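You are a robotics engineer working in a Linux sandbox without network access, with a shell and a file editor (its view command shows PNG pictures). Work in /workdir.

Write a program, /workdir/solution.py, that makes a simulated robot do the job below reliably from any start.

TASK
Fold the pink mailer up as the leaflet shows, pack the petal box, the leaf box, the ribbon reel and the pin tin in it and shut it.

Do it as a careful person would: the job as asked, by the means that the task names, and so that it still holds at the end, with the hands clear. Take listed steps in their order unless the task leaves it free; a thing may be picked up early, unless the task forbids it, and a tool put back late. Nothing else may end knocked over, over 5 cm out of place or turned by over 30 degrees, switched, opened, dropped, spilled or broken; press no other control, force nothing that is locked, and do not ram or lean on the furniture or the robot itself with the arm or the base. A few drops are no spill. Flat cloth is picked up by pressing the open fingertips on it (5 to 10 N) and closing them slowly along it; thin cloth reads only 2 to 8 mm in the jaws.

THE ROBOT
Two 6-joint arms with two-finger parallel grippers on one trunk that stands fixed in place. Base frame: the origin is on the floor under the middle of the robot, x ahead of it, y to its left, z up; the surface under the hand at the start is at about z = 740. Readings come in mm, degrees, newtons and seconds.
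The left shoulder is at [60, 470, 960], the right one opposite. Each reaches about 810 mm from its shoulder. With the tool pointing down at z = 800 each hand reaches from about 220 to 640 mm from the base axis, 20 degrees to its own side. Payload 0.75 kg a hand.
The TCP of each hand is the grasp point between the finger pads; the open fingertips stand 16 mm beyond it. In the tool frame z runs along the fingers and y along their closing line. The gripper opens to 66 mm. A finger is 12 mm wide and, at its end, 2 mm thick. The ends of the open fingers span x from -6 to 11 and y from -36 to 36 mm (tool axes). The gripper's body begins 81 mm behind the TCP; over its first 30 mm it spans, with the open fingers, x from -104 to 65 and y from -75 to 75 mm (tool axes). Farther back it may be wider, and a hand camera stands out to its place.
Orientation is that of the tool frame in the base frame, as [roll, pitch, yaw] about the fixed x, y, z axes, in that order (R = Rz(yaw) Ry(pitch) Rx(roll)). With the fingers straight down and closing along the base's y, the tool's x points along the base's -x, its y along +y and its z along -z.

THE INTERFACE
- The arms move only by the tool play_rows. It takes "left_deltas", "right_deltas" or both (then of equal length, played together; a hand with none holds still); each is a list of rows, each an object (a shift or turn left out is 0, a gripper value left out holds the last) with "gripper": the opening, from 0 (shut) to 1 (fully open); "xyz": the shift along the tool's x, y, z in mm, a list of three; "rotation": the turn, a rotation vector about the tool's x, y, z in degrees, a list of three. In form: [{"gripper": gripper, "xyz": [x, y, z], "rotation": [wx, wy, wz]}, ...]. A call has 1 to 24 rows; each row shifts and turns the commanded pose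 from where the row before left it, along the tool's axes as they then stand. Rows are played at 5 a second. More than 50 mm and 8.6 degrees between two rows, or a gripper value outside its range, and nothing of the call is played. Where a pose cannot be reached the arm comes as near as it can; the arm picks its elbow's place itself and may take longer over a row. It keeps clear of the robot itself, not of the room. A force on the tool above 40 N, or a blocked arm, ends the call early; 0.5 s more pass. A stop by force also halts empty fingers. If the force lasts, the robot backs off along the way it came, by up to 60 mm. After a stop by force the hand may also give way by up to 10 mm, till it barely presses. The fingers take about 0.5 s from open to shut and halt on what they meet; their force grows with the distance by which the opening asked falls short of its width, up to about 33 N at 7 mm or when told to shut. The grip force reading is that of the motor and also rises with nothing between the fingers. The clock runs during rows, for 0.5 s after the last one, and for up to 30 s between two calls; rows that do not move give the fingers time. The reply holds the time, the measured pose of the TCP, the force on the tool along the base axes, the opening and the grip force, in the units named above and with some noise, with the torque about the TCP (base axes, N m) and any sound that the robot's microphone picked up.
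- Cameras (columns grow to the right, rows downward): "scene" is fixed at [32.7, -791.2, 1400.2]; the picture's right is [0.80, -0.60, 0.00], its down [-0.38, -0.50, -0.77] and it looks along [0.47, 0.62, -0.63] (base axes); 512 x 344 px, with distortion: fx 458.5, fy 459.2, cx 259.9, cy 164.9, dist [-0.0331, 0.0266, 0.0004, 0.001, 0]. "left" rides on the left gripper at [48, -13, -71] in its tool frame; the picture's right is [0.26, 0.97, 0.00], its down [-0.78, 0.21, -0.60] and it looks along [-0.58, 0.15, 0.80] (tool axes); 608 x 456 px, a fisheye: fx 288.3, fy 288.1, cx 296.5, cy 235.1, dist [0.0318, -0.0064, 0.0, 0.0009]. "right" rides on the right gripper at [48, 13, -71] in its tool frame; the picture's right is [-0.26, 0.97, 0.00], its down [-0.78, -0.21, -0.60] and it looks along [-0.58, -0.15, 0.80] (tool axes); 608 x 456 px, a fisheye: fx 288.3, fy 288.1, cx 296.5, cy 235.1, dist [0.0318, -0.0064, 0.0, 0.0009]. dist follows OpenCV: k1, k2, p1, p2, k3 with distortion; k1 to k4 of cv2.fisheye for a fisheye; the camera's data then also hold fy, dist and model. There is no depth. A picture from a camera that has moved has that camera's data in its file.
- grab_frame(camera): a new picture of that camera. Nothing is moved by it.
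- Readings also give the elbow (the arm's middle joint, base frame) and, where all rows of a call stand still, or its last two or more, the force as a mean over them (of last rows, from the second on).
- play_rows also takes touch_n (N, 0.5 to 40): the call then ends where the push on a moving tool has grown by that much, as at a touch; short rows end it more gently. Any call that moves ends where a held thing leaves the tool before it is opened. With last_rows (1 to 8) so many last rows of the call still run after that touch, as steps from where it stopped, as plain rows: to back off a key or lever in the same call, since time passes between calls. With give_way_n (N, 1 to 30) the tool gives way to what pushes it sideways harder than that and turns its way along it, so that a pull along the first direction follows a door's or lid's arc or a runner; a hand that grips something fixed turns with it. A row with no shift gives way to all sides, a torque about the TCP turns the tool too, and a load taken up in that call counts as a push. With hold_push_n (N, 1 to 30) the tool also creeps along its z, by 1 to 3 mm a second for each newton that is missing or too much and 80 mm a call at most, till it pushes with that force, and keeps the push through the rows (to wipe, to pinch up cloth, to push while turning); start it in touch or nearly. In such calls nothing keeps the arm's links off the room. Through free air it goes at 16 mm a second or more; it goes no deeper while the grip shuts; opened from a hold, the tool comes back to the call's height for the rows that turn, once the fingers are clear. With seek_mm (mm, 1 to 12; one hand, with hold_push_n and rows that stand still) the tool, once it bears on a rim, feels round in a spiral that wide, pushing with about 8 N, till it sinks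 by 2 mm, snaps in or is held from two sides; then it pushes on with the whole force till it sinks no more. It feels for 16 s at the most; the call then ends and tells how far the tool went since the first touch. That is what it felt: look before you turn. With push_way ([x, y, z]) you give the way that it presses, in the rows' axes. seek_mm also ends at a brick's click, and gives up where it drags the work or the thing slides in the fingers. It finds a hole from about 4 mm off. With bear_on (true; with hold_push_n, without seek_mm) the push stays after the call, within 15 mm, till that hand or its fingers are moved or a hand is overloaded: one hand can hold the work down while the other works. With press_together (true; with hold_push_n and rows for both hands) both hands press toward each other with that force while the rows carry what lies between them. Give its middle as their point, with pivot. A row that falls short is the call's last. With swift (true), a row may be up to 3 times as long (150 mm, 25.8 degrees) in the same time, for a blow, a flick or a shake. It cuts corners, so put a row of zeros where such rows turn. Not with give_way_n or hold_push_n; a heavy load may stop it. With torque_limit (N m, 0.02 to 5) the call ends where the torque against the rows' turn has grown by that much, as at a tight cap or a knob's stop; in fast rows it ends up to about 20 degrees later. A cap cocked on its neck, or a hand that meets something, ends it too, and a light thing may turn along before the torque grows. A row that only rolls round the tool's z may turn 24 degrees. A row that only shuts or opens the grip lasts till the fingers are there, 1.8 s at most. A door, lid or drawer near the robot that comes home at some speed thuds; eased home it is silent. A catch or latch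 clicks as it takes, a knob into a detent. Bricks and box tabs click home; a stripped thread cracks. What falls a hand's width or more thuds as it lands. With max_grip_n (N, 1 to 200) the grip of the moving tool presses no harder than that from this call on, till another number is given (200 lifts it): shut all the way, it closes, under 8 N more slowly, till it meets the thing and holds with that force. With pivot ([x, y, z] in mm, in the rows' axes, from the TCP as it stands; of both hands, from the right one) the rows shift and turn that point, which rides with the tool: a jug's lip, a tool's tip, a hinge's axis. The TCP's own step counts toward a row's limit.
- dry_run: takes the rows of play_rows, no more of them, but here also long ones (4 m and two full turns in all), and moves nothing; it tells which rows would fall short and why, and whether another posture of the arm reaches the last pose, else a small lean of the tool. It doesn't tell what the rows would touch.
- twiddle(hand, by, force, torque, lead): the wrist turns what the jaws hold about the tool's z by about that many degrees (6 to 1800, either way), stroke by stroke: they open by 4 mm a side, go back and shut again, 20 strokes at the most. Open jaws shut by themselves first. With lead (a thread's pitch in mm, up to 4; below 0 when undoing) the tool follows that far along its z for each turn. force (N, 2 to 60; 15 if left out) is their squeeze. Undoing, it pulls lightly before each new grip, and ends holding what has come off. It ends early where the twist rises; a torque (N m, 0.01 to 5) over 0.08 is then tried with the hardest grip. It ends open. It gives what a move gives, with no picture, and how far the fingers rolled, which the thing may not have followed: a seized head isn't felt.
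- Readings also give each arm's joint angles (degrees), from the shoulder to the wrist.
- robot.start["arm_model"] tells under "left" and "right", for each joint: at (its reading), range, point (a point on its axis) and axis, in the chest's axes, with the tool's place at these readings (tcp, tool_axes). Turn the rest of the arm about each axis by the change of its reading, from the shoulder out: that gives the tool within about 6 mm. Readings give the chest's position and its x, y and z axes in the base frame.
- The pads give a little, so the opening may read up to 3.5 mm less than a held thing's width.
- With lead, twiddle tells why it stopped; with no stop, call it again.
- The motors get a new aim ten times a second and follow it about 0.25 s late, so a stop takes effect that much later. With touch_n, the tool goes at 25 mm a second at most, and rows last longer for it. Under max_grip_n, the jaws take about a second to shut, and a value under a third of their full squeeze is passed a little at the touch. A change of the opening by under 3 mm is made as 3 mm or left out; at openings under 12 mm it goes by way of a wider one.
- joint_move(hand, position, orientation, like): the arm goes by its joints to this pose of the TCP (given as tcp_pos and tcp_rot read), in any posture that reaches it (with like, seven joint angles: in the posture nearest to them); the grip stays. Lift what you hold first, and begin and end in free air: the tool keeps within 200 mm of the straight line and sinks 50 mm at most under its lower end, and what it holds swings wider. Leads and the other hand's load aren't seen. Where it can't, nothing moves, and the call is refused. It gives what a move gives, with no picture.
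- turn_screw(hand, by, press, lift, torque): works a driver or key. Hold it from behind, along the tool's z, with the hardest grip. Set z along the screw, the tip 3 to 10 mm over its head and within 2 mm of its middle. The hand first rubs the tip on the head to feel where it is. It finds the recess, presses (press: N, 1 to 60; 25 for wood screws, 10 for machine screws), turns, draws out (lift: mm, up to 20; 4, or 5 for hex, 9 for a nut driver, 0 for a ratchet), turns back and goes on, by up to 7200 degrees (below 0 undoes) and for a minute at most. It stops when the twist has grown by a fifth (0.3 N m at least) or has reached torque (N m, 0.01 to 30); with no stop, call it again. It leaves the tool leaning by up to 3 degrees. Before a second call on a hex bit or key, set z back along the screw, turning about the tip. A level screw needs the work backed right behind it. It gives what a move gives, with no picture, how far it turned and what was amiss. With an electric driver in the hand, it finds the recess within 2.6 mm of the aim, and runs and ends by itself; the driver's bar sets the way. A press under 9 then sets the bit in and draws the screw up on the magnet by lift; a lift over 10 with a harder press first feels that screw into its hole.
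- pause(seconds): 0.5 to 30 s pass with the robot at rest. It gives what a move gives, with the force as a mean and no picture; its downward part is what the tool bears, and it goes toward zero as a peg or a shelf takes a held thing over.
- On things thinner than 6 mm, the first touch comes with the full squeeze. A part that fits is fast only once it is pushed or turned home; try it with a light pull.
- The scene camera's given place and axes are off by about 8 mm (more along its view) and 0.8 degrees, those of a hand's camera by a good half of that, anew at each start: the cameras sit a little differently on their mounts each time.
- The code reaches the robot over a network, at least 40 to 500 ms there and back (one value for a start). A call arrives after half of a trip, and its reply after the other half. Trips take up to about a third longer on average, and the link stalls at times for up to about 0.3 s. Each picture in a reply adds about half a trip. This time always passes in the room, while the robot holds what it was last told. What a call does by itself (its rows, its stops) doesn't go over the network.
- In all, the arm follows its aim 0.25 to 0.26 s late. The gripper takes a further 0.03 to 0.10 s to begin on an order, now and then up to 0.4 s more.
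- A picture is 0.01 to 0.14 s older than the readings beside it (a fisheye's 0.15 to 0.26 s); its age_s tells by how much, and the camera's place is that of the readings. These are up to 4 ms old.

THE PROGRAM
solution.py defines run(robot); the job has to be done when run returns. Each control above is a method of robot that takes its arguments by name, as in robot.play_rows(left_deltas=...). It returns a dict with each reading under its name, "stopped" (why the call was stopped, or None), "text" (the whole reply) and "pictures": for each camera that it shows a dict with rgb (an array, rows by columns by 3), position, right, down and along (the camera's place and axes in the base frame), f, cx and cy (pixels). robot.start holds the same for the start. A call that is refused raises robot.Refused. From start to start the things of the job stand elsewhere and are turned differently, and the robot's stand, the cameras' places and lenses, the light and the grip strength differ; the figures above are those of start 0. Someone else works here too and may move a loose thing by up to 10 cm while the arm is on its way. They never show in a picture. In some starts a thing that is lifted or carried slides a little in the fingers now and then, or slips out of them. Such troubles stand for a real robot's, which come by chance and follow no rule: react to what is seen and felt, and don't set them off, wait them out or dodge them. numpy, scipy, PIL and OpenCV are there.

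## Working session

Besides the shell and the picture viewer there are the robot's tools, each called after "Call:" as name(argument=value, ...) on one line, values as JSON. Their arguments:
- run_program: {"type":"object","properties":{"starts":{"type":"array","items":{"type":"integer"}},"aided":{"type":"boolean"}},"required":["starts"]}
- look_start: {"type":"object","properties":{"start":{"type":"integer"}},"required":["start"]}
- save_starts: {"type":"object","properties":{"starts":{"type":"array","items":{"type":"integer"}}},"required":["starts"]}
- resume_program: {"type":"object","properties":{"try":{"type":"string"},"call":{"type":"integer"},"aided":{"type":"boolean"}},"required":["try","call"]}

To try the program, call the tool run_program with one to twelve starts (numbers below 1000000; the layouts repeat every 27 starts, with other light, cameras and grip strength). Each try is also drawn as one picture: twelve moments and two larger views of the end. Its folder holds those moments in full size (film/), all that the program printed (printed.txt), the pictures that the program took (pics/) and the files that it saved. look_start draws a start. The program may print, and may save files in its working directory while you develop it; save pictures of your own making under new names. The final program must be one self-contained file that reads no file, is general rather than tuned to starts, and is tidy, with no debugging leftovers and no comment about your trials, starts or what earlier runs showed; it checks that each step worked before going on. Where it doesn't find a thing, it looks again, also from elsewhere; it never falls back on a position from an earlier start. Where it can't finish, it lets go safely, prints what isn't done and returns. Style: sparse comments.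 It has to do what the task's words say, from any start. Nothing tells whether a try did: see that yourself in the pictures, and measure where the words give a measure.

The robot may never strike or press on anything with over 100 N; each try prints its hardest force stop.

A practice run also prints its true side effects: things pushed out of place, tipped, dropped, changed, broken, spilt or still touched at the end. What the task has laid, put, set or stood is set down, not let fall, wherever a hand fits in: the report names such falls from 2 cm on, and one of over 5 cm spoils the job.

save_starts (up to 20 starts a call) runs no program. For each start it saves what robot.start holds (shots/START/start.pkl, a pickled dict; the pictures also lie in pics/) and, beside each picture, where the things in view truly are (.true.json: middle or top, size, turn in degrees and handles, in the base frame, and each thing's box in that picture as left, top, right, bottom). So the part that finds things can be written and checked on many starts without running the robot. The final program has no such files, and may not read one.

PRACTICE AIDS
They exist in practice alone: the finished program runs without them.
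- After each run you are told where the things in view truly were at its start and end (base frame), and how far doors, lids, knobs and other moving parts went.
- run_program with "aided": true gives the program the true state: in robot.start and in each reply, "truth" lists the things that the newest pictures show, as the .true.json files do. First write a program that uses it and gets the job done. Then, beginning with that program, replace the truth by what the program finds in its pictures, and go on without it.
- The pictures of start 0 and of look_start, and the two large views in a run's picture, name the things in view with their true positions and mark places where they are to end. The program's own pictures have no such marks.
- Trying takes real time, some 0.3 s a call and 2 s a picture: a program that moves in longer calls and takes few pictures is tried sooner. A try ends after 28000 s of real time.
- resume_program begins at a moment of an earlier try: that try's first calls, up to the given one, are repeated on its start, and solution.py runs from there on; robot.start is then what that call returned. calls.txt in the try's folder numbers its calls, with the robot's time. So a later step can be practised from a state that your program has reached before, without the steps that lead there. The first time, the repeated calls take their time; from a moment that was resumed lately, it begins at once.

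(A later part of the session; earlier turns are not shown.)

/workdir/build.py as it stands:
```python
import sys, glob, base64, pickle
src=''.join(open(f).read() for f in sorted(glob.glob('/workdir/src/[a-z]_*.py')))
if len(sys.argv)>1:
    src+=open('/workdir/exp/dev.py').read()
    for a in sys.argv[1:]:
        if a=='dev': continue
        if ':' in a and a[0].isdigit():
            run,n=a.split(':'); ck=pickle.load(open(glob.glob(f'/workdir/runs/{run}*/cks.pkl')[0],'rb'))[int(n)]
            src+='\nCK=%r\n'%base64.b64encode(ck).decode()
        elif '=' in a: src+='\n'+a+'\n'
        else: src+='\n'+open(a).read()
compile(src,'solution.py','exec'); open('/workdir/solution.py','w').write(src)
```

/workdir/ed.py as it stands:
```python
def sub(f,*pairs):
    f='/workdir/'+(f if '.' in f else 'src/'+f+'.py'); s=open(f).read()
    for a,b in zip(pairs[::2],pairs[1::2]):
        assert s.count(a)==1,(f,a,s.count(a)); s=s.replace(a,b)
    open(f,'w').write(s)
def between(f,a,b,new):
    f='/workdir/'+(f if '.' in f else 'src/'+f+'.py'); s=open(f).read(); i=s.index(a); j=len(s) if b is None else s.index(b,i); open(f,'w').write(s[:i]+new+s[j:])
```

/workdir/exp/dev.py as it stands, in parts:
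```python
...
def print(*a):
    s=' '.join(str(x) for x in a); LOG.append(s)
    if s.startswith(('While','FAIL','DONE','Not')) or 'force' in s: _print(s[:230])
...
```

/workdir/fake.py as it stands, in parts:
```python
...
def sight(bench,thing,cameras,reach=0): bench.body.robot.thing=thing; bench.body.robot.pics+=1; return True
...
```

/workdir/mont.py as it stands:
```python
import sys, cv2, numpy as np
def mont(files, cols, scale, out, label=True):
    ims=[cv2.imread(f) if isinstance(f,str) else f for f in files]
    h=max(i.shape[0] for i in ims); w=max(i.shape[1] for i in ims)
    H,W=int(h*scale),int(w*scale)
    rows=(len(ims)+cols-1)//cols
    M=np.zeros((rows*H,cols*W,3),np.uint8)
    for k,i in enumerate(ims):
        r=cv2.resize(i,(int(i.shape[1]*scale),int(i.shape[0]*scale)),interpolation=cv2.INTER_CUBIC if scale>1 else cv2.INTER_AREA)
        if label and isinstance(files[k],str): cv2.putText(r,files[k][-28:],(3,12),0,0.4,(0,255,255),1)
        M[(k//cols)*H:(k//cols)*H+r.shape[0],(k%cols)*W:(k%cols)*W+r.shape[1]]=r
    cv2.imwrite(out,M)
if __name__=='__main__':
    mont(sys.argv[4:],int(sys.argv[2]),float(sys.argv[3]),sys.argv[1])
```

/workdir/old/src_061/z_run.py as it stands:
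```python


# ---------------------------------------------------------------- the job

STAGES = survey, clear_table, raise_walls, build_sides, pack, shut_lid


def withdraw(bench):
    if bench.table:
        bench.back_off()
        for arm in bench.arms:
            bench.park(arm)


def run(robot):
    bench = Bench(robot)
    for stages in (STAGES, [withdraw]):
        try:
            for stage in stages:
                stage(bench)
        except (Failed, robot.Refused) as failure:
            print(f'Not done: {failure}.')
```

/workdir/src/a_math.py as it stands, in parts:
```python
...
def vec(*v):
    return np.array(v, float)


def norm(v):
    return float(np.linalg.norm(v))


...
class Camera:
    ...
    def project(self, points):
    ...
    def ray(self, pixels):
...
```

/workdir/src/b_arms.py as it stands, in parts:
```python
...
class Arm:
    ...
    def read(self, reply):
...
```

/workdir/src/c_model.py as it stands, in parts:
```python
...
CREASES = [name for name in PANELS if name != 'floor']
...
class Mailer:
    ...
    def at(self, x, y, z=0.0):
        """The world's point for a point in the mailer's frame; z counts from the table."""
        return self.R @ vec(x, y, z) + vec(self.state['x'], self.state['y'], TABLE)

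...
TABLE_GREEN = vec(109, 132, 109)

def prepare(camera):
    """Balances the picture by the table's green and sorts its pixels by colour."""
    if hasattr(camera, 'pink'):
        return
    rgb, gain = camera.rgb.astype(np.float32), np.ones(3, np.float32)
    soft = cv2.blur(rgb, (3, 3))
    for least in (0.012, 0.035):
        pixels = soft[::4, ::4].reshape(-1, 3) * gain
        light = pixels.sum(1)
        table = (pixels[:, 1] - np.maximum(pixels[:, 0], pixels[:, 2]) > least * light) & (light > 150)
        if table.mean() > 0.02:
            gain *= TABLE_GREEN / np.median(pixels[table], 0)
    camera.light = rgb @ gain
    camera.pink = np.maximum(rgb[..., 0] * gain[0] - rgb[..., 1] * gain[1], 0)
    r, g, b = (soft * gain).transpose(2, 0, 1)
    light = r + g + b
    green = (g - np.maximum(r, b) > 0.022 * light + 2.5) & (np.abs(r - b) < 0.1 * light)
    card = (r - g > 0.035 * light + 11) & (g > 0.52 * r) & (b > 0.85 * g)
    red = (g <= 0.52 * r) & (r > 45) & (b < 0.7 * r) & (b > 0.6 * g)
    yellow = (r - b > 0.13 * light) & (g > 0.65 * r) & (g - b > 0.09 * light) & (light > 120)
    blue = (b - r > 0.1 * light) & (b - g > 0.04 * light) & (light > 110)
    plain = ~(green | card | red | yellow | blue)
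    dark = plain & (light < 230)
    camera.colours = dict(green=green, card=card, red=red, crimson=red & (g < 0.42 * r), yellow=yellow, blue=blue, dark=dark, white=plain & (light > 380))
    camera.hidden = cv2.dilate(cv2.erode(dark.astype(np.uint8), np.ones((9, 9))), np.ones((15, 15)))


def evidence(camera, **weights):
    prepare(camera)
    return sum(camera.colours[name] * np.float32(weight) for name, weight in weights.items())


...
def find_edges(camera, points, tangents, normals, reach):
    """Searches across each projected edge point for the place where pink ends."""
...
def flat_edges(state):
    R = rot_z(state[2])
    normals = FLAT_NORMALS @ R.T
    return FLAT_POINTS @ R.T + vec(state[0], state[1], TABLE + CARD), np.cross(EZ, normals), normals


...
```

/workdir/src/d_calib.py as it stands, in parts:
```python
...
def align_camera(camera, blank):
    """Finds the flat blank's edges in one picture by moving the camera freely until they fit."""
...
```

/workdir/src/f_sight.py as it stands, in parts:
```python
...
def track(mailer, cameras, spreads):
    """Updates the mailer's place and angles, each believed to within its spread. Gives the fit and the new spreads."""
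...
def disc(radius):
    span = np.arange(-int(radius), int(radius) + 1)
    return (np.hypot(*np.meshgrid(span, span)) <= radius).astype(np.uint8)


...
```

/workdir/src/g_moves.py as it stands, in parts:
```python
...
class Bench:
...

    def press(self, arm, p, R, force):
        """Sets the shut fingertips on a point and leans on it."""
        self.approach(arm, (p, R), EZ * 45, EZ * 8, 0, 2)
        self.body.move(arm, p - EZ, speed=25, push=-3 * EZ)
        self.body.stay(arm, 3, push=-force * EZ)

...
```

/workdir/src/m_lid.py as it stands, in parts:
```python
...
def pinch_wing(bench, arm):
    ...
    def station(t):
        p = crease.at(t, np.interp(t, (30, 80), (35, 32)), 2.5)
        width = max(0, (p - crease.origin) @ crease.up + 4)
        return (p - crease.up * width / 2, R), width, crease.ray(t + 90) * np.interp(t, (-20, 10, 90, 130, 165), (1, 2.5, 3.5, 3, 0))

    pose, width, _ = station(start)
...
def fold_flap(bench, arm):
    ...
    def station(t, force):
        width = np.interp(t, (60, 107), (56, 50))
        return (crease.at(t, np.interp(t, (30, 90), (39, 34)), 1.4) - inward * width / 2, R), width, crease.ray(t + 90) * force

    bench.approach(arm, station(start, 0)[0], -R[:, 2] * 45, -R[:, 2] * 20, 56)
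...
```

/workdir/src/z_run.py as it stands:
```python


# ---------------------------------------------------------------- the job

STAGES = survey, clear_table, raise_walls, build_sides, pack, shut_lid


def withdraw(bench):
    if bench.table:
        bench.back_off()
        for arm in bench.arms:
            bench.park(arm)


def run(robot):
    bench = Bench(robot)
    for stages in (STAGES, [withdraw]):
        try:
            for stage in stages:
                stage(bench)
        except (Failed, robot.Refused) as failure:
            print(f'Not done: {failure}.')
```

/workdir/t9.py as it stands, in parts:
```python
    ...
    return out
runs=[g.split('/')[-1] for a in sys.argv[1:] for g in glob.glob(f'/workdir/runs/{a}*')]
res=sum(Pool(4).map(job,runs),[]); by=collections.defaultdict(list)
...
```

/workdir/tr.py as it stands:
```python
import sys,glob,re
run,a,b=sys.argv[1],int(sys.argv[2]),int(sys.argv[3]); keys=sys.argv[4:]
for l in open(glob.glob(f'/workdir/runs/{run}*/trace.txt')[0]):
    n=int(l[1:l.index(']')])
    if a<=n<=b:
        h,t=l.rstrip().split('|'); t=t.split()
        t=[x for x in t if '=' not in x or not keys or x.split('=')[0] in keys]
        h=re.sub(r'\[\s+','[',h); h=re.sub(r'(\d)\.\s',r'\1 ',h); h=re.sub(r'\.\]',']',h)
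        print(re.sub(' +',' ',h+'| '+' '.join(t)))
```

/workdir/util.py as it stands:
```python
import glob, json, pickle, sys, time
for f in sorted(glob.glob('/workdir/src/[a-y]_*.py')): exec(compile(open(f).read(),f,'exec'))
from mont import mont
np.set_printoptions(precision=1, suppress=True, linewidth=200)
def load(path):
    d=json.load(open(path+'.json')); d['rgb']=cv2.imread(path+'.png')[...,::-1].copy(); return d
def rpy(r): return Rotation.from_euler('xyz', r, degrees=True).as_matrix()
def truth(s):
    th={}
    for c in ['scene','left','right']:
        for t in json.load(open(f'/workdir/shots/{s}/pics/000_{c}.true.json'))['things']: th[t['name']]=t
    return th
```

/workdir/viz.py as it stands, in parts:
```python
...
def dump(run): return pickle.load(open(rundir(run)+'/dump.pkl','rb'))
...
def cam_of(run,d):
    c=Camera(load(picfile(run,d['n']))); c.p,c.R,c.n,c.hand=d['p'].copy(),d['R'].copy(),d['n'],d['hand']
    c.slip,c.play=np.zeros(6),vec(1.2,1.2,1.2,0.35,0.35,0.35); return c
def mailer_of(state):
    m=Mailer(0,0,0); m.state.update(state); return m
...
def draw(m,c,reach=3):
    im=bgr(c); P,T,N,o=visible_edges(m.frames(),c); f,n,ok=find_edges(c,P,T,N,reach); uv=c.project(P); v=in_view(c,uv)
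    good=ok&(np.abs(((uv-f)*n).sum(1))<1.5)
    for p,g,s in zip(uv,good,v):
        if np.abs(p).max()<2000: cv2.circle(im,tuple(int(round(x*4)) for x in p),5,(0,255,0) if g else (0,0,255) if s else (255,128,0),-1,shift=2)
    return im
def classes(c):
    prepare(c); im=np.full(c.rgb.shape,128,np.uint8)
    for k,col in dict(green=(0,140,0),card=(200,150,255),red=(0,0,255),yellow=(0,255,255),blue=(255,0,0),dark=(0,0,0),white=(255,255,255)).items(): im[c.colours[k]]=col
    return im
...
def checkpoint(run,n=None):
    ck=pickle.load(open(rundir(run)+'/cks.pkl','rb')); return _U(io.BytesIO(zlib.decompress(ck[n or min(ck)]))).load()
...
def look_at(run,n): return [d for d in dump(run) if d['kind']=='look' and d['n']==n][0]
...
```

```bash
cd /workdir; cat > t11.py <<'E'
from util import *
import os
rows=[]
for s in sorted(os.listdir('/workdir/shots'),key=int):
    for h in ('left','right'):
        c=Camera(load(f'/workdir/shots/{s}/pics/000_{h}')); prepare(c); g=c.colours['green']; k=c.colours['card']
        m=np.median(c.rgb[g],0); rows.append((m[1],s,h,m,np.percentile(c.rgb[g][:,1],95),np.median(c.rgb[k],0) if k.sum()>2000 else None,(c.rgb[k][:,0]>250).mean() if k.sum()>2000 else 0))
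rows.sort(key=lambda r:r[0])
print(np.percentile([r[0] for r in rows],[0,5,25,50,75,90,95,100]))
for r in rows[:6]+rows[-16:]: print(r[1:])
E
python3 t11.py
```

```text
[ 69.  107.  123.  133.  145.  162.7 167.3 211. ]
('250', 'right', array([56., 69., 55.]), np.float64(88.0), array([132.,  95.,  98.]), np.float64(0.0))
('119', 'right', array([81., 97., 77.]), np.float64(121.0), array([160., 113., 113.]), np.float64(0.0))
('246', 'right', array([ 75., 100.,  90.]), np.float64(136.0), array([162., 131., 147.]), np.float64(0.0))
('10', 'right', array([ 86., 101.,  80.]), np.float64(113.0), array([167., 119., 121.]), np.float64(0.0))
('235', 'left', array([ 90., 102.,  81.]), np.float64(111.0), array([170., 118., 118.]), np.float64(0.0))
('120', 'right', array([ 97., 105.,  81.]), np.float64(130.0), array([200., 132., 130.]), np.float64(0.0))
('221', 'right', array([141., 165., 133.]), np.float64(199.0), array([253., 192., 194.]), np.float64(0.6610369932370006))
('203', 'right', array([133., 166., 143.]), np.float64(192.0), array([236., 191., 203.]), np.float64(0.0))
('219', 'left', array([141., 166., 135.]), np.float64(183.0), array([230., 174., 174.]), np.float64(0.0009340969985988545))
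('251', 'left', array([140., 167., 141.]), np.float64(188.0), array([252., 197., 204.]), np.float64(0.5729268406120646))
('251', 'right', array([145., 167., 139.]), np.float64(195.0), array([234., 179., 183.]), np.float64(0.0))
('115', 'left', array([137., 168., 142.]), np.float64(187.0), array([236., 182., 188.]), np.float64(0.17138648860958366))
('103', 'left', array([145., 169., 141.]), np.float64(191.0), array([241., 179., 183.]), np.float64(0.23766791606248802))
('228', 'right', array([147., 170., 139.]), np.float64(205.0), array([250., 181., 184.]), np.float64(0.49134974762069894))
('211', 'left', array([141., 171., 144.]), np.float64(185.0), array([225., 174., 179.]), np.float64(0.00014804579549940782))
('237', 'left', array([138., 171., 147.]), np.float64(188.0), array([243., 191., 202.]), np.float64(0.3569455763832292))
('221', 'left', array([150., 173., 145.]), np.float64(188.0), array([248., 182., 187.]), np.float64(0.4138251225174104))
('0', 'left', array([150., 174., 150.]), np.float64(189.0), array([247., 188., 198.]), np.float64(0.39027668502491475))
('104', 'left', array([131., 174., 157.]), np.float64(188.0), array([240., 197., 219.]), np.float64(0.15709228667246306))
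('24', 'left', array([135., 176., 160.]), np.float64(187.0), array([227., 185., 206.]), np.float64(4.372444852539297e-05))
('225', 'left', array([143., 176., 155.]), np.float64(196.0), array([254., 206., 224.]), np.float64(0.7243440486533449))
('34', 'left', array([188., 211., 178.]), np.float64(231.0), array([254., 189., 188.]), np.float64(0.6203252032520326))
```

```bash
cd /workdir; cat > t12.py <<'E'
from util import *
import os,collections
np.set_printoptions(precision=3)
st=collections.defaultdict(list)
for s in sorted(os.listdir('/workdir/shots'),key=int):
    for h in ('left','right'):
        c=Camera(load(f'/workdir/shots/{s}/pics/000_{h}')); prepare(c); soft=cv2.blur(c.rgb.astype(np.float32),(3,3))
        gain=TABLE_GREEN/np.median(soft[c.colours['green']],0); v=soft*gain; ok=soft.max(2)<245
        for t in json.load(open(f'/workdir/shots/{s}/pics/000_{h}.true.json'))['things']:
            if t['name'] not in ('leaflet','pin tin','pink mailer'): continue
            box=[x for k,x in t.items() if 'box' in k or 'px' in k][0]; m=np.zeros(ok.shape,bool); l,tp,r,b=[max(0,int(x)) for x in box]; m[tp:b,l:r]=1
            k=cv2.erode((m&ok&c.colours['card' if 'mailer' in t['name'] else 'white']).astype(np.uint8),np.ones((3,3)))>0
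            if k.sum()>40:
                p=v[k]; p=p[p[:,1]>=np.percentile(p[:,1],60)]; st[t['name']].append([np.median(p[:,0]/p[:,1]),np.median(p[:,2]/p[:,1]),np.std(p[:,2]/p[:,1]),np.median(p[:,1])])
for k,v in st.items(): print(k,len(v)); print(np.percentile(v,[0,5,50,95,100],axis=0).T)
E
python3 t12.py
```

```text
Traceback (most recent call last):
  File "/workdir/t12.py", line 11, in <module>
    box=[x for k,x in t.items() if 'box' in k or 'px' in k][0]; m=np.zeros(ok.shape,bool); l,tp,r,b=[max(0,int(x)) for x in box]; m[tp:b,l:r]=1
        ~~~~~~~~~~~~~~~~~~~~~~~~~~~~~~~~~~~~~~~~~~~~~~~~~~~^^^
IndexError: list index out of range
```

```bash
cd /workdir; python3 -c "
import json;print(json.load(open('shots/34/pics/000_left.true.json'))['things'][0])"
```

```text
{'name': 'pink mailer', 'centre': [287.0, -55.0, 741.0], 'size': [176.0, 109.0, 3.0], 'yaw': -89.0, 'tilt': 0, 'foot_top_z': [740.0, 743.0], 'box': [90, -38, 278, 107]}
```

```bash
cd /workdir; sed -i "s/            if t\['name'\] not in ('leaflet','pin tin','pink mailer'): continue/            if t['name'] not in ('leaflet','pin tin','pink mailer') or 'box' not in t: continue/" t12.py; python3 t12.py
```

```text
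pink mailer 214
[[  1.201   1.253   1.349   1.372   1.407]
 [  0.988   1.013   1.038   1.049   1.061]
 [  0.002   0.003   0.004   0.007   0.014]
 [104.413 143.219 161.533 183.466 191.851]]
pin tin 141
[[  0.963   0.987   1.021   1.044   1.052]
 [  0.92    0.928   0.951   0.985   0.996]
 [  0.001   0.003   0.009   0.021   0.031]
 [164.741 175.656 215.297 257.837 283.267]]
```

```bash
cd /workdir; cp src/c_model.py old/c_model_062.py; python3 - <<'E'
from ed import *
sub('c_model','''(light > 150)
        if table.mean() > 0.02:
            gain *= TABLE_GREEN / np.median(pixels[table], 0)
''','''(light > 0.3 * np.percentile(light, 90))
        if table.mean() > 0.02:
            gain *= TABLE_GREEN / np.median(pixels[table], 0)
    # In glare the card's red is cut off; its blue still tells it from paper and tin.
    glare = (soft[..., 0] > 248) & (soft[..., 1] < 253) & (soft[..., 2] * gain[2] > 0.985 * soft[..., 1] * gain[1])
    for image in (rgb, soft):
        image[glare, 0] = np.maximum(image[glare, 0], 1.27 * image[glare, 1] * gain[1] / gain[0])
''')
E
cat > t13.py <<'E'
from viz import *
fs='005_left 008_left 010_left 013_left 017_left 019_left 022_left 025_left 027_left'.split(); ims=[]
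for f in fs:
    c=Camera(load(f'/workdir/runs/062_start34/pics/{f}')); c.p0=c.p.copy(); ims.append(cv2.resize(classes(c),None,None,0.7,0.7,cv2.INTER_AREA))
    r=align_camera(c,vec(287,-55,-89)); print(f,r,len(c.matches[0]) if hasattr(c,'matches') else 0,c.p-c.p0)
cv2.imwrite('/workdir/v/a.png',np.vstack([np.hstack(ims[i:i+3]) for i in range(0,9,3)]))
E
python3 t13.py
```

```text
005_left False 159 [-5.5 -0.1  5.9]
008_left True 193 [-5.2  3.6  5.2]
010_left True 167 [-2.8  5.2  3.1]
013_left True 191 [1.1 1.7 7.7]
017_left True 171 [-2.8 -0.8  6.3]
019_left False 50 [-2.1 -3.6  5.6]
022_left True 107 [-6.1 -1.4  3.8]
025_left False 0 [ 4.2 10.5  0.5]
027_left False 0 [ 6.6 13.9  1.3]
```

View /workdir/v/a.png

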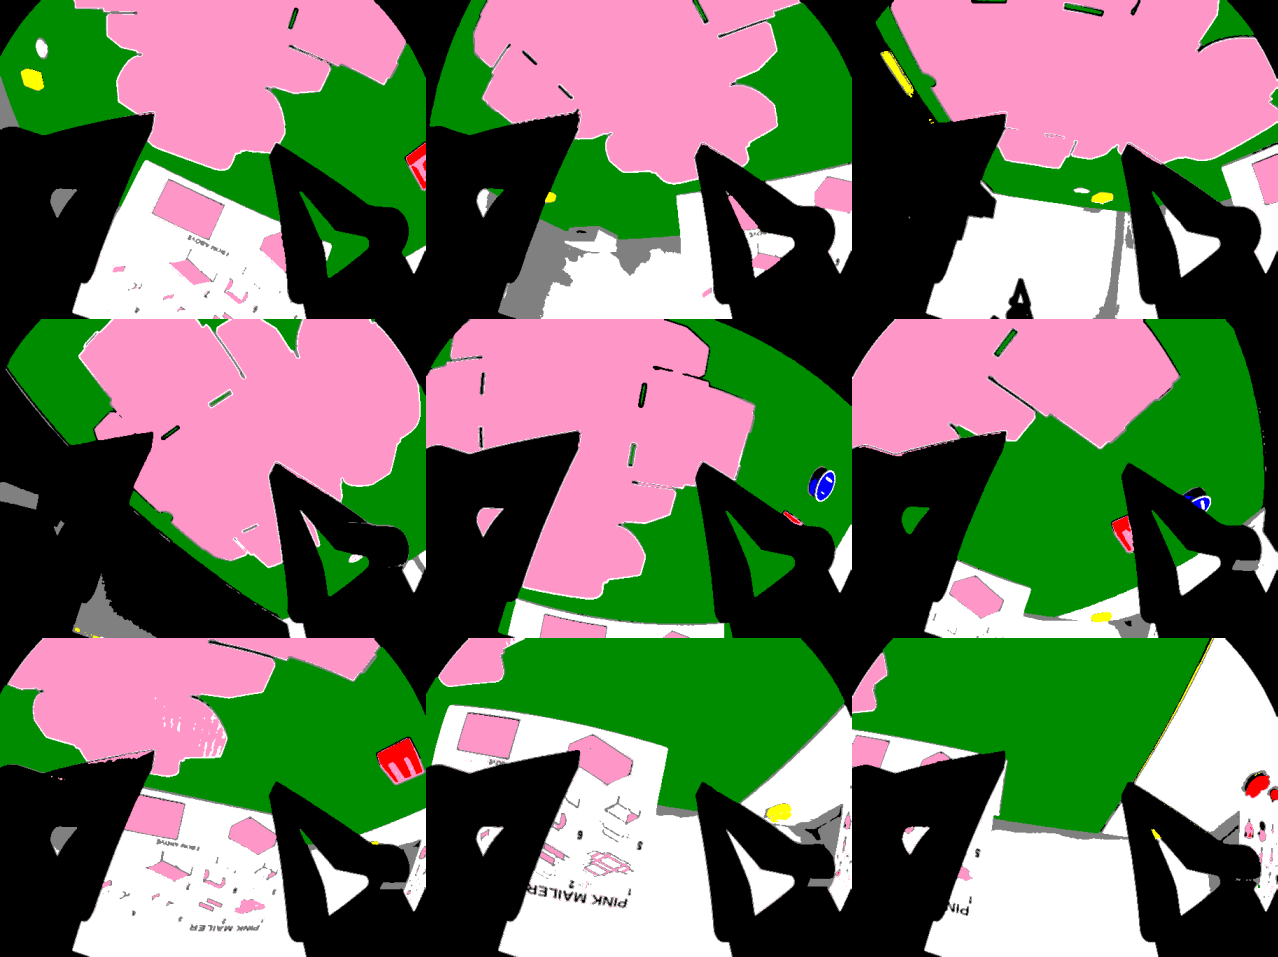

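```bash
cd /workdir; cat > t13.py <<'E'
from viz import *
src=open('/workdir/src/c_model.py').read(); i=src.index('def prepare'); j=src.index('def evidence'); base=src[i:j]
V={'plain':base,
 'dil3':base.replace("    for image in (rgb, soft):","    glare = cv2.dilate(glare.astype(np.uint8), np.ones((3, 3))) > 0\n    for image in (rgb, soft):"),
 'disc1':base.replace("    for image in (rgb, soft):","    glare = cv2.dilate(glare.astype(np.uint8), disc(1)) > 0\n    for image in (rgb, soft):"),
 'disc2':base.replace("    for image in (rgb, soft):","    glare = cv2.dilate(glare.astype(np.uint8), disc(2)) > 0\n    for image in (rgb, soft):"),
 'soft':base.replace("""    for image in (rgb, soft):
        image[glare, 0] = np.maximum(image[glare, 0], 1.27 * image[glare, 1] * gain[1] / gain[0])""","""    lost = glare * np.maximum(1.27 * soft[..., 1] * gain[1] / gain[0] - soft[..., 0], 0)
    lost = cv2.GaussianBlur(cv2.dilate(lost, np.ones((3, 3))), (0, 0), 0.8)
    rgb[..., 0] += lost
    soft[..., 0] += lost"""),
 'soft2':base.replace("""    for image in (rgb, soft):
        image[glare, 0] = np.maximum(image[glare, 0], 1.27 * image[glare, 1] * gain[1] / gain[0])""","""    lost = glare * np.maximum(1.27 * soft[..., 1] * gain[1] / gain[0] - soft[..., 0], 0)
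    lost = cv2.GaussianBlur(cv2.dilate(lost, disc(2)), (0, 0), 0.8)
    rgb[..., 0] += lost
    soft[..., 0] += lost"""),
}
for name,code in V.items():
    exec(code,globals()); out=''
    for f in '005_left 008_left 010_left 013_left 017_left 019_left 022_left'.split():
        c=Camera(load(f'/workdir/runs/062_start34/pics/{f}')); p0=c.p.copy(); b=vec(287,-55,-89); r=align_camera(c,b)
        P,T,N=flat_edges(b); found,n,ok=find_edges(c,P,T,N,3); e=((found-c.project(P))*n).sum(1)
        g=map_coordinates(c.rgb[...,1].astype(float),(c.project(P)-n*5).T[::-1],order=1)>215
        out+=f' {int(r)} {(np.abs(e[ok])<1).sum()}/{ok.sum()} {np.median(e[ok&g]) if (ok&g).any() else 0:+.1f}|{np.median(e[ok&~g]) if (ok&~g).any() else 0:+.1f} z{c.p[2]-p0[2]:.1f};'
    print(name,out)
E
python3 t13.py
```

```text
plain  0 161/195 -0.2|-0.3 z5.9; 1 192/229 -0.2|-0.1 z5.2; 1 165/189 -0.1|-0.1 z3.1; 1 190/228 -0.5|-0.0 z7.7; 1 174/204 -0.1|-0.2 z6.3; 0 55/69 -0.3|-0.1 z5.6; 1 105/127 -0.2|-0.2 z3.8;
dil3  0 161/195 -0.2|-0.3 z5.9; 1 192/229 -0.2|-0.1 z5.2; 1 165/189 -0.1|-0.1 z3.1; 1 190/228 -0.5|-0.0 z7.7; 1 174/204 -0.1|-0.2 z6.3; 0 55/69 -0.3|-0.1 z5.6; 1 105/127 -0.2|-0.2 z3.8;
disc1  0 161/195 -0.2|-0.3 z5.9; 1 192/229 -0.2|-0.1 z5.2; 1 165/189 -0.1|-0.1 z3.1; 1 190/228 -0.5|-0.0 z7.7; 1 174/204 -0.1|-0.2 z6.3; 0 55/69 -0.3|-0.1 z5.6; 1 105/127 -0.2|-0.2 z3.8;
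disc2  0 161/195 -0.2|-0.3 z5.9; 1 192/229 -0.2|-0.1 z5.2; 1 165/189 -0.1|-0.1 z3.1; 1 190/228 -0.5|-0.0 z7.7; 1 174/204 -0.1|-0.2 z6.3; 0 55/69 -0.3|-0.1 z5.6; 1 105/127 -0.2|-0.2 z3.8;
soft  0 161/195 -0.2|-0.3 z5.9; 1 192/229 -0.2|-0.1 z5.2; 1 165/189 -0.1|-0.1 z3.1; 1 190/228 -0.5|-0.0 z7.7; 1 174/204 -0.1|-0.2 z6.3; 0 55/69 -0.3|-0.1 z5.6; 1 105/127 -0.2|-0.2 z3.8;
soft2  0 161/195 -0.2|-0.3 z5.9; 1 192/229 -0.2|-0.1 z5.2; 1 165/189 -0.1|-0.1 z3.1; 1 190/228 -0.5|-0.0 z7.7; 1 174/204 -0.1|-0.2 z6.3; 0 55/69 -0.3|-0.1 z5.6; 1 105/127 -0.2|-0.2 z3.8;
```

```bash
cd /workdir; sed -i 's/exec(code,globals())/import util; exec(code,util.__dict__)/' t13.py; python3 t13.py
```

```text
plain  0 161/195 -0.2|-0.3 z5.9; 1 192/229 -0.2|-0.1 z5.2; 1 165/189 -0.1|-0.1 z3.1; 1 190/228 -0.5|-0.0 z7.7; 1 174/204 -0.1|-0.2 z6.3; 0 55/69 -0.3|-0.1 z5.6; 1 105/127 -0.2|-0.2 z3.8;
dil3  1 212/212 -0.0|+0.0 z4.8; 1 243/245 +0.0|+0.0 z4.5; 1 199/204 +0.0|-0.1 z3.0; 1 241/245 +0.0|-0.0 z7.0; 1 223/225 -0.1|-0.1 z5.9; 1 80/81 -0.1|-0.0 z4.9; 1 144/146 -0.0|-0.2 z3.5;
disc1  1 207/207 -0.1|-0.1 z5.2; 1 245/247 -0.1|-0.1 z4.9; 1 191/198 -0.0|-0.1 z3.1; 1 243/247 -0.1|-0.0 z7.2; 1 223/225 -0.1|-0.1 z5.9; 1 69/72 -0.4|-0.1 z4.6; 1 138/141 -0.1|-0.2 z2.9;
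disc2  1 208/209 +0.1|+0.1 z4.1; 1 242/246 +0.1|+0.1 z4.6; 1 184/192 +0.1|-0.0 z3.4; 1 239/243 +0.1|-0.0 z6.8; 1 227/228 +0.0|+0.0 z5.6; 1 78/79 +0.2|+0.0 z4.7; 1 144/145 +0.0|+0.1 z3.3;
soft  1 205/207 -0.0|-0.1 z5.1; 1 228/229 +0.0|+0.0 z4.7; 1 177/183 +0.0|-0.1 z3.1; 1 235/239 +0.1|-0.1 z7.1; 1 219/219 -0.1|-0.1 z6.1; 1 82/82 +0.0|+0.1 z4.9; 1 136/138 -0.0|-0.1 z3.9;
soft2  1 183/185 +0.0|-0.0 z4.7; 1 199/203 +0.1|+0.0 z4.7; 1 165/173 +0.0|-0.1 z3.2; 1 237/241 +0.2|-0.0 z7.0; 1 200/201 -0.0|-0.0 z5.9; 1 79/80 +0.4|+0.0 z4.9; 1 127/129 +0.0|-0.1 z3.7;
```

```bash
cd /workdir; python3 - <<'E'
from ed import *
sub('c_model',"    for image in (rgb, soft):","    glare = cv2.dilate(glare.astype(np.uint8), np.ones((3, 3))) > 0\n    for image in (rgb, soft):")
E
cat > t14.py <<'E'
from viz import *
import util, types, sys
from multiprocessing import Pool
def expose(c,level,cache={},key=None):
    if not level: return c
    if key not in cache:
        k=Camera.__new__(Camera); k.rgb=c.rgb; prepare(k); cache[key]=np.percentile(c.rgb[k.colours['green']][:,1],75) if k.colours['green'].sum()>3000 else 140
    f=level/cache[key]; x=c.rgb.astype(np.float32)*f
    if f<1: x+=np.random.default_rng(0).normal(0,1.5,x.shape)
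    c.rgb=np.clip(x,0,255).round().astype(np.uint8); return c
def job(a):
    run,level,old=a; out=[]; sg=[]
    if old:
        s=open('/workdir/old/c_model_062.py').read(); exec(s[s.index('def prepare'):s.index('def evidence')],util.__dict__)
    else:
        s=open('/workdir/src/c_model.py').read(); exec(s[s.index('def prepare'):s.index('def evidence')],util.__dict__)
    D=dump(run); b=checkpoint(run)[2]
    def cams(d): return [expose(cam_of(run,c),level,key=(run,c['hand'])) for c in d['cams']]
    for d in D:
        if d['kind']=='look' and d['result'][0]>0.45:
            m=mailer_of(d['prior']); fit,doubt=track(m,cams(d),d['spreads']); ref=d['result'][2]
            sure=[k for k in CREASES if doubt.get(k,0)<2.5 and d['result'][1].get(k,0)<2.5]
            out.append((fit,fit-d['result'][0],np.hypot(m.state['x']-ref['x'],m.state['y']-ref['y']),max(abs(m.state[k]-ref[k]) for k in sure),run,d['n']))
        if d['kind']=='sight' and d['result'][0]:
            t=[t for t in b.things if t.name==d['name']][0]; b.mailer=mailer_of(d['mailer'])
            for o in b.things: o.place=None
            t.place,t.base=d['before'],d['base']; r=sight(b,t,cams(d),np.inf if t.place is None else 130)
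            sg.append((r,norm((t.place-d['result'][1])[:2]) if r else 0,t.name,bool(t.base),run,d['n']))
    return out,sg
runs=[g.split('/')[-1] for a in sys.argv[2:] for g in sorted(glob.glob(f'/workdir/runs/{a}*'))]
with Pool(4) as P:
  for level,old in eval(sys.argv[1]):
    res=P.map(job,[(r,level,old) for r in runs]); L=sum([r[0] for r in res],[]); S=sum([r[1] for r in res],[])
    A=np.array([l[:4] for l in L]); print('level',level,'old' if old else 'new',len(L),'looks: fit<.45',(A[:,0]<.45).sum(),'dfit %.3f'%A[:,1].mean(),'pos p50/max %.1f %.1f'%(np.median(A[:,2]),A[:,2].max()),'ang>5:',[(l[4][9:],l[5],round(l[3])) for l in L if l[3]>5][:6])
    print('   sights',len(S),'missed',[(s[2][:3],s[3],s[4][9:],s[5]) for s in S if not s[0]][:12],sum(not s[0] for s in S),'off>3',[(s[2][:3],s[3],round(s[1])) for s in S if s[1]>3][:8])
E
nproc; time OMP_NUM_THREADS=1 python3 t14.py "[(0,0),(215,1),(215,0),(70,1),(70,0)]" 060_start15 060_start17 060_start20 060_start6
```

```text
2
level 0 new 147 looks: fit<.45 0 dfit 0.000 pos p50/max 0.0 0.4 ang>5: []
   sights 84 missed [] 0 off>3 [('lea', False, 5)]
level 215 old 147 looks: fit<.45 67 dfit -0.222 pos p50/max 0.3 26.0 ang>5: [('17', 385, 16), ('20', 349, 16)]
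   sights 84 missed [] 0 off>3 [('lea', False, 5)]
level 215 new 147 looks: fit<.45 1 dfit -0.038 pos p50/max 0.4 33.7 ang>5: [('17', 640, 6), ('20', 349, 16), ('20', 494, 77)]
   sights 84 missed [] 0 off>3 [('lea', False, 5), ('rib', False, 3)]
level 70 old 147 looks: fit<.45 1 dfit -0.031 pos p50/max 0.2 0.6 ang>5: [('15', 316, 16), ('20', 349, 15)]
   sights 84 missed [] 0 off>3 []
level 70 new 147 looks: fit<.45 1 dfit -0.032 pos p50/max 0.2 0.7 ang>5: [('15', 316, 16), ('20', 349, 15)]
   sights 84 missed [] 0 off>3 []
real	2m5.460s
user	3m56.220s
sys	0m6.455s
```

```bash
cd /workdir; grep -n "\[494\]\|\[349\]" runs/060_start20/log.txt | cut -c1-200; cat > t15.py <<'E'
from viz import *
exec(open('t14.py').read().split('def job')[0].split('import Pool')[1])
run='060_start20'; D=dump(run)
for d in D:
    if d['kind']=='look' and d['n']<=494:
        for c in d['cams']: expose(cam_of(run,c),215,key=c['hand']) if d['n']<200 else 0
d=look_at(run,494); cs=[expose(cam_of(run,c),215,key=c['hand']) for c in d['cams']]; m=mailer_of(d['prior']); print(track(m,cs,d['spreads'])[0],{k:v for k,v in d['spreads'].items() if v>2})
cv2.imwrite('v/a.png',np.hstack([draw(m,cs[-1]),classes(cs[-1])]))
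E
python3 t15.py
```

```text
43:   [349] 718s seat r [0.61] M 362,3 -89 (-1.6 +1.3 +0.4 z0 t0) F=89 B=88 L=-53 T=8 Lfe=90 Lbe=90 Lo=90 Lt=81 Li=98 Rfe=90 Rbe=90 Ro=89 Rt=81 Ri=98
68:   [494] 1013s attempt l [0.6] M 363,3 -88 (-1.1 -1.5 +0.7 z0 t0) F=90 B=89 L=-53 T=7 Lfe=90 Lbe=90 Lo=90 Lt=81 Li=98 Rfe=90 Rbe=90 Ro=90 Rt=81 Ri=98 Rw=4(1?)~
0.569620253164557 {'x': 20, 'y': 20, 'yaw': 8, 'lid': 30, 'right wing': 30, 'left wing': 30}
```

View /workdir/v/a.png

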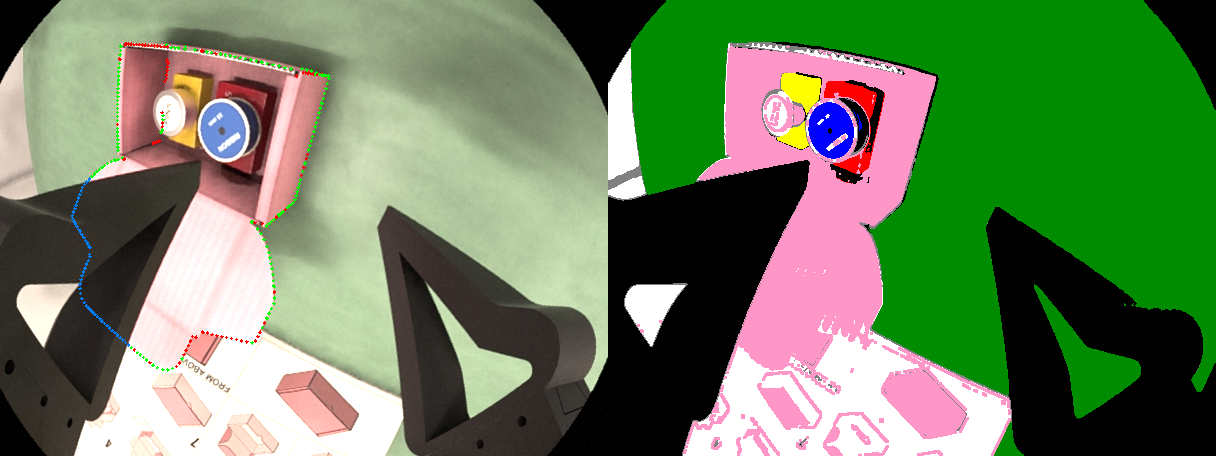

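```bash
cd /workdir; python3 - <<'E'
from ed import *
sub('c_model',"cv2.dilate(glare.astype(np.uint8), np.ones((3, 3))) > 0","cv2.dilate(cv2.erode(glare.astype(np.uint8), np.ones((4, 4)), anchor=(1, 1)), np.ones((6, 6)), anchor=(3, 3)) > 0")
sub('c_model',"cv2.dilate(cv2.erode(glare.astype(np.uint8), np.ones((4, 4)), anchor=(1, 1)), np.ones((6, 6)), anchor=(3, 3)) > 0","cv2.dilate(cv2.erode(glare.astype(np.uint8), np.ones((3, 3))), np.ones((5, 5))) > 0")
E
python3 t15.py; python3 t13.py | head -1; OMP_NUM_THREADS=1 python3 t14.py "[(0,0),(215,0),(190,0),(190,1)]" 060_start15 060_start17 060_start20 060_start6
```

```text
0.5462184873949579 {'x': 20, 'y': 20, 'yaw': 8, 'lid': 30, 'right wing': 30, 'left wing': 30}
plain  1 218/218 -0.0|-0.0 z4.8; 1 237/240 -0.0|+0.0 z4.6; 1 189/195 +0.0|-0.1 z3.0; 1 242/246 +0.0|-0.0 z6.9; 1 225/227 -0.1|-0.1 z5.9; 1 82/83 -0.1|-0.0 z4.9; 1 132/137 -0.0|-0.2 z3.5;
level 0 new 147 looks: fit<.45 0 dfit 0.000 pos p50/max 0.0 0.4 ang>5: []
   sights 84 missed [] 0 off>3 []
level 215 new 147 looks: fit<.45 14 dfit -0.062 pos p50/max 0.4 38.3 ang>5: [('20', 349, 16), ('20', 494, 77)]
   sights 84 missed [] 0 off>3 [('lea', False, 5)]
level 190 new 147 looks: fit<.45 0 dfit -0.019 pos p50/max 0.2 1.1 ang>5: []
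   sights 84 missed [] 0 off>3 []
level 190 old 147 looks: fit<.45 29 dfit -0.108 pos p50/max 0.2 25.3 ang>5: [('20', 349, 16)]
   sights 84 missed [] 0 off>3 []
```

View /workdir/v/a.png

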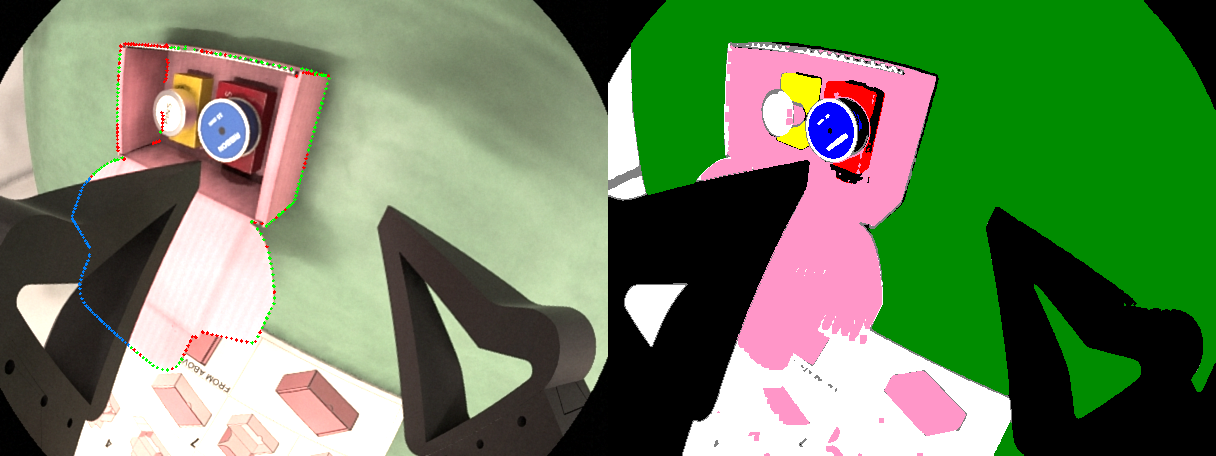

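```bash
cd /workdir; python3 - <<'E'
from ed import *
sub('c_model',"cv2.dilate(cv2.erode(glare.astype(np.uint8), np.ones((3, 3))), np.ones((5, 5))) > 0","cv2.dilate(glare.astype(np.uint8), np.ones((3, 3))) > 0",
"(soft[..., 1] < 253)","(cv2.dilate(rgb[..., 1], np.ones((3, 3))) < 254)")
E
python3 t15.py; python3 t13.py | head -1; OMP_NUM_THREADS=1 python3 t14.py "[(0,0),(215,0),(190,0)]" 060_start15 060_start17 060_start20 060_start6
```

```text
0.5485232067510548 {'x': 20, 'y': 20, 'yaw': 8, 'lid': 30, 'right wing': 30, 'left wing': 30}
plain  1 215/215 -0.0|+0.0 z4.8; 1 243/245 +0.0|+0.0 z4.5; 1 199/204 +0.0|-0.1 z3.0; 1 241/245 +0.0|-0.0 z7.0; 1 223/225 -0.1|-0.1 z5.9; 1 80/81 -0.1|-0.0 z4.9; 1 130/136 -0.1|-0.1 z3.5;
level 0 new 147 looks: fit<.45 0 dfit 0.000 pos p50/max 0.0 0.4 ang>5: []
   sights 84 missed [] 0 off>3 []
level 215 new 147 looks: fit<.45 11 dfit -0.060 pos p50/max 0.4 30.2 ang>5: [('17', 640, 6), ('20', 349, 16)]
   sights 84 missed [] 0 off>3 [('lea', False, 5)]
level 190 new 147 looks: fit<.45 1 dfit -0.016 pos p50/max 0.3 1.2 ang>5: []
   sights 84 missed [] 0 off>3 []
```

View /workdir/v/a.png

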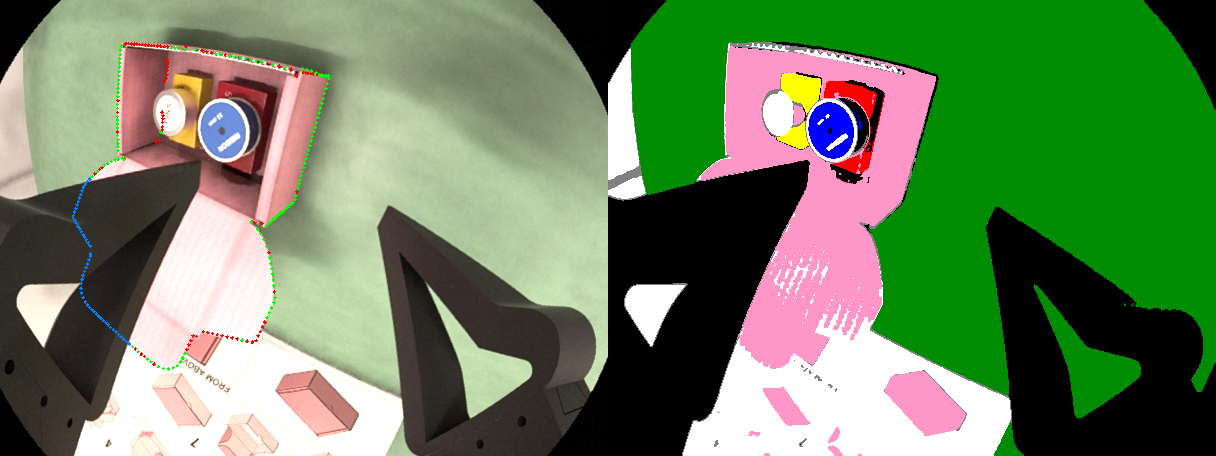

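```bash
cd /workdir; python3 - <<'E'
from ed import *
sub('c_model',"(cv2.dilate(rgb[..., 1], np.ones((3, 3))) < 254)","(soft[..., 1] < 253)")
E
python3 tr.py 062_start53 520 592 | grep "pinch_wing:\|fold_flap:\|settle\|>approach" | cut -c1-120; echo; python3 tr.py 062_start46 440 540 | grep "pinch_wing:\|fold_flap:" | cut -c1-120; grep -h offsets runs/062_start53/log.txt | sed 's/.*offsets//'; cat runs/062_start53/printed.txt
```

```text
[523] pinch_wing>approach:1238 r p[125 64.3 125.1] e[0.4 -0.6 -0.7] F[3 -5 3] w0.0 | 
[524] take_over_lid>pinch_wing:2186 r p[55.8 55.7 115.3] e[8.8 13 0.2] F[8 -4 4] w14.0 | 
[525] take_over_lid>pinch_wing:2187 r p[51 50.2 114.4] e[4 7.4 -0.8] F[5 -3 2] w0.0 | 
[534] pinch_wing>approach:1238 r p[131.3 46 123.4] e[0.4 -0.8 0 ] F[3 -4 3] w2.0 | 
[535] take_over_lid>pinch_wing:2186 r p[49.8 44.9 114.1] e[2.8 3.2 -1 ] F[6 -7 3] w14.7 | 
[536] take_over_lid>pinch_wing:2187 r p[49.4 46.4 114.5] e[2.4 4.7 -0.6] F[7 -3 4] w7.2 | 
[537] take_over_lid>pinch_wing:2197 r p[51.1 45.4 109.1] e[4.1 3.8 -5.9] F[2 1 6] w7.3 | 
[547] pinch_wing>approach:1238 l p[-126.7 62.2 126.7] e[-1.9 0.7 0.6] F[-2 -5 3] w0.0 | 
[548] approach>settle:455 l p[-124.1 61.7 126.4] e[0.6 0.2 0.3] F[-2 -5 3] w0.0 | 
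[549] fold_far_wing>pinch_wing:2186 l p[-53.7 46.4 116.8] e[-6.7 6.5 2.1] F[-6 -3 2] w14.0 | 
[550] fold_far_wing>pinch_wing:2187 l p[-51.4 43.7 115.2] e[-4.4 3.7 0.6] F[-4 -4 2] w0.0 | 
[558] pinch_wing>approach:1238 l p[-127.4 61.2 126 ] e[-0.7 1.3 0.5] F[-3 -5 2] w0.0 | 
[559] fold_far_wing>pinch_wing:2186 l p[-53 46 115.3] e[-5.9 4.8 0.4] F[-6 -5 2] w15.0 | 
[560] fold_far_wing>pinch_wing:2187 l p[-51.9 46.7 115.5] e[-4.9 5.4 0.6] F[-6 -1 3] w5.5 | 
[561] fold_far_wing>pinch_wing:2197 l p[-52.1 45.5 115.2] e[-5.1 4.2 0.3] F[-3 -1 12] w5.3 | 
[574] fold_flap>approach:1238 l p[-7.6 43.8 203.3] e[0.8 -0.2 2.1] F[1 1 3] w56.0 | 
[575] approach>settle:455 l p[-8.9 42.5 200.2] e[-0.4 -1.5 -0.9] F[-7 -9 -2] w56.0 | 
[576] approach>settle:455 l p[-7.9 44.9 200.6] e[0.6 0.9 -0.6] F[1 1 -2] w56.0 | 
[577] attempt>fold_flap:2240 l p[-1.6 23.4 134.9] e[-1.6 10 15.7] F[-4 -9 16] w51.4 | 
[578] attempt>fold_flap:2241 l p[-4.8 10.3 163.3] e[-4.8 4.2 -2.3] F[-0 2 -4] w55.5 | 
[579] attempt>fold_flap:2242 l p[-19.4 14.2 203.6] e[-0.4 -0.7 -1.8] F[2 1 -4] w55.6 | 
[585] fold_flap>approach:1238 l p[-8.8 31.4 201.6] e[-0.3 0 1.9] F[1 1 4] w55.6 | 
[586] approach>settle:455 l p[-6.8 31.7 199.6] e[1.7 0.3 -0.1] F[-2 -2 -0] w55.6 | 
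[587] approach>settle:455 l p[-7.7 31.5 198.8] e[0.7 0.1 -0.8] F[-0 -1 -0] w55.6 | 
[588] attempt>fold_flap:2240 l p[-7.3 24.2 117 ] e[-7.3 11 -2.2] F[-3 -9 2] w51.5 | 
[589] attempt>fold_flap:2241 l p[-1.1 4 163.1] e[-1.1 -1.9 -2.4] F[-1 -1 -3] w54.2 | 
[590] attempt>fold_flap:2242 l p[-19.8 14.2 204 ] e[-0.8 -0.6 -1.4] F[0 1 -4] w54.2 | 

[496] take_over_lid>pinch_wing:2186 r p[47.5 40.9 113.3] e[0.5 -1.1 -1.7] F[4 -4 3] w14.7 | 
[497] take_over_lid>pinch_wing:2187 r p[47.2 40.6 113.1] e[0.2 -1.4 -1.9] F[7 -4 3] w6.0 | 
[498] take_over_lid>pinch_wing:2197 r p[47.1 40.1 112.8] e[0.1 -1.9 -2.2] F[2 -2 10] w6.0 | 
[508] fold_far_wing>pinch_wing:2186 l p[-47.5 39.1 113.2] e[-0.5 -1.9 -1.6] F[-4 -5 3] w15.0 | 
[509] fold_far_wing>pinch_wing:2187 l p[-47.7 41.4 113.8] e[-0.6 0.4 -1.1] F[-3 -2 2] w7.2 | 
[510] fold_far_wing>pinch_wing:2197 l p[-49.4 40.9 109.5] e[-2.3 -0.1 -5.4] F[1 1 8] w7.2 | 
[524] attempt>fold_flap:2240 l p[-2.7 17.4 118.2] e[-2.7 6.9 0.8] F[-3 -10 6] w51.6 | 
[525] attempt>fold_flap:2241 l p[-1.1 -0.3 159.7] e[-1.1 -1.5 -3.8] F[0 0 -4] w57.0 | 
[526] attempt>fold_flap:2242 l p[-19.3 7.4 200.2] e[-0.3 -1.1 -3.4] F[0 -0 -4] w57.0 | 
 [ 0.1  0.3 -0.1 -1.5  0.2  2.7] [ 0.4 -0.2  0.6 -0.9 -1.8 -2.1]
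DONE
repeats {'turn the blank': 2, 'raise the front wall': 3, 'fold the right wing': 2, 'fold the left wing': 2, 'fold the flap': 2} clicks 4
```

```bash
cd /workdir; python3 - <<'E'
from ed import *
sub('m_lid',"""        return (p - crease.up * width / 2, R), width, crease.ray(t + 90) * np.interp(t, (-20, 10, 90, 130, 165), (1, 2.5, 3.5, 3, 0))
""","""        force = np.interp(t, (-20, 10, 90, 130, 165), (1, 2.5, 3.5, 3, 0)) * bench.vigour()
        return (p - crease.up * width / 2, R), width, crease.ray(t + 90) * force
""","""        return (crease.at(t, np.interp(t, (30, 90), (39, 34)), 1.4) - inward * width / 2, R), width, crease.ray(t + 90) * force
""","""        p = crease.at(t, np.interp(t, (30, 90), (39, 34)), 1.4) - inward * width / 2
        return (p, R), width, crease.ray(t + 90) * force * bench.vigour()
""")
sub('g_moves',"""    def press(self, arm, p, R, force):""","""    def vigour(self):
        \"\"\"A crease that did not give is pushed harder the next time.\"\"\"
        return 1 + 0.25 * min(self.retry, 2)

    def press(self, arm, p, R, force):""")
E
OMP_NUM_THREADS=1 timeout 500 python3 fake.py 0 2>&1 | tail -3 | cut -c1-200; python3 build.py dev
```

```text
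0 t=1021 calls=404 pics=41 cpu=4 aside [590  69]>[410 330] [506 258]>[510 300]
     hands -1 fold_ear<attempt<work_throug
```

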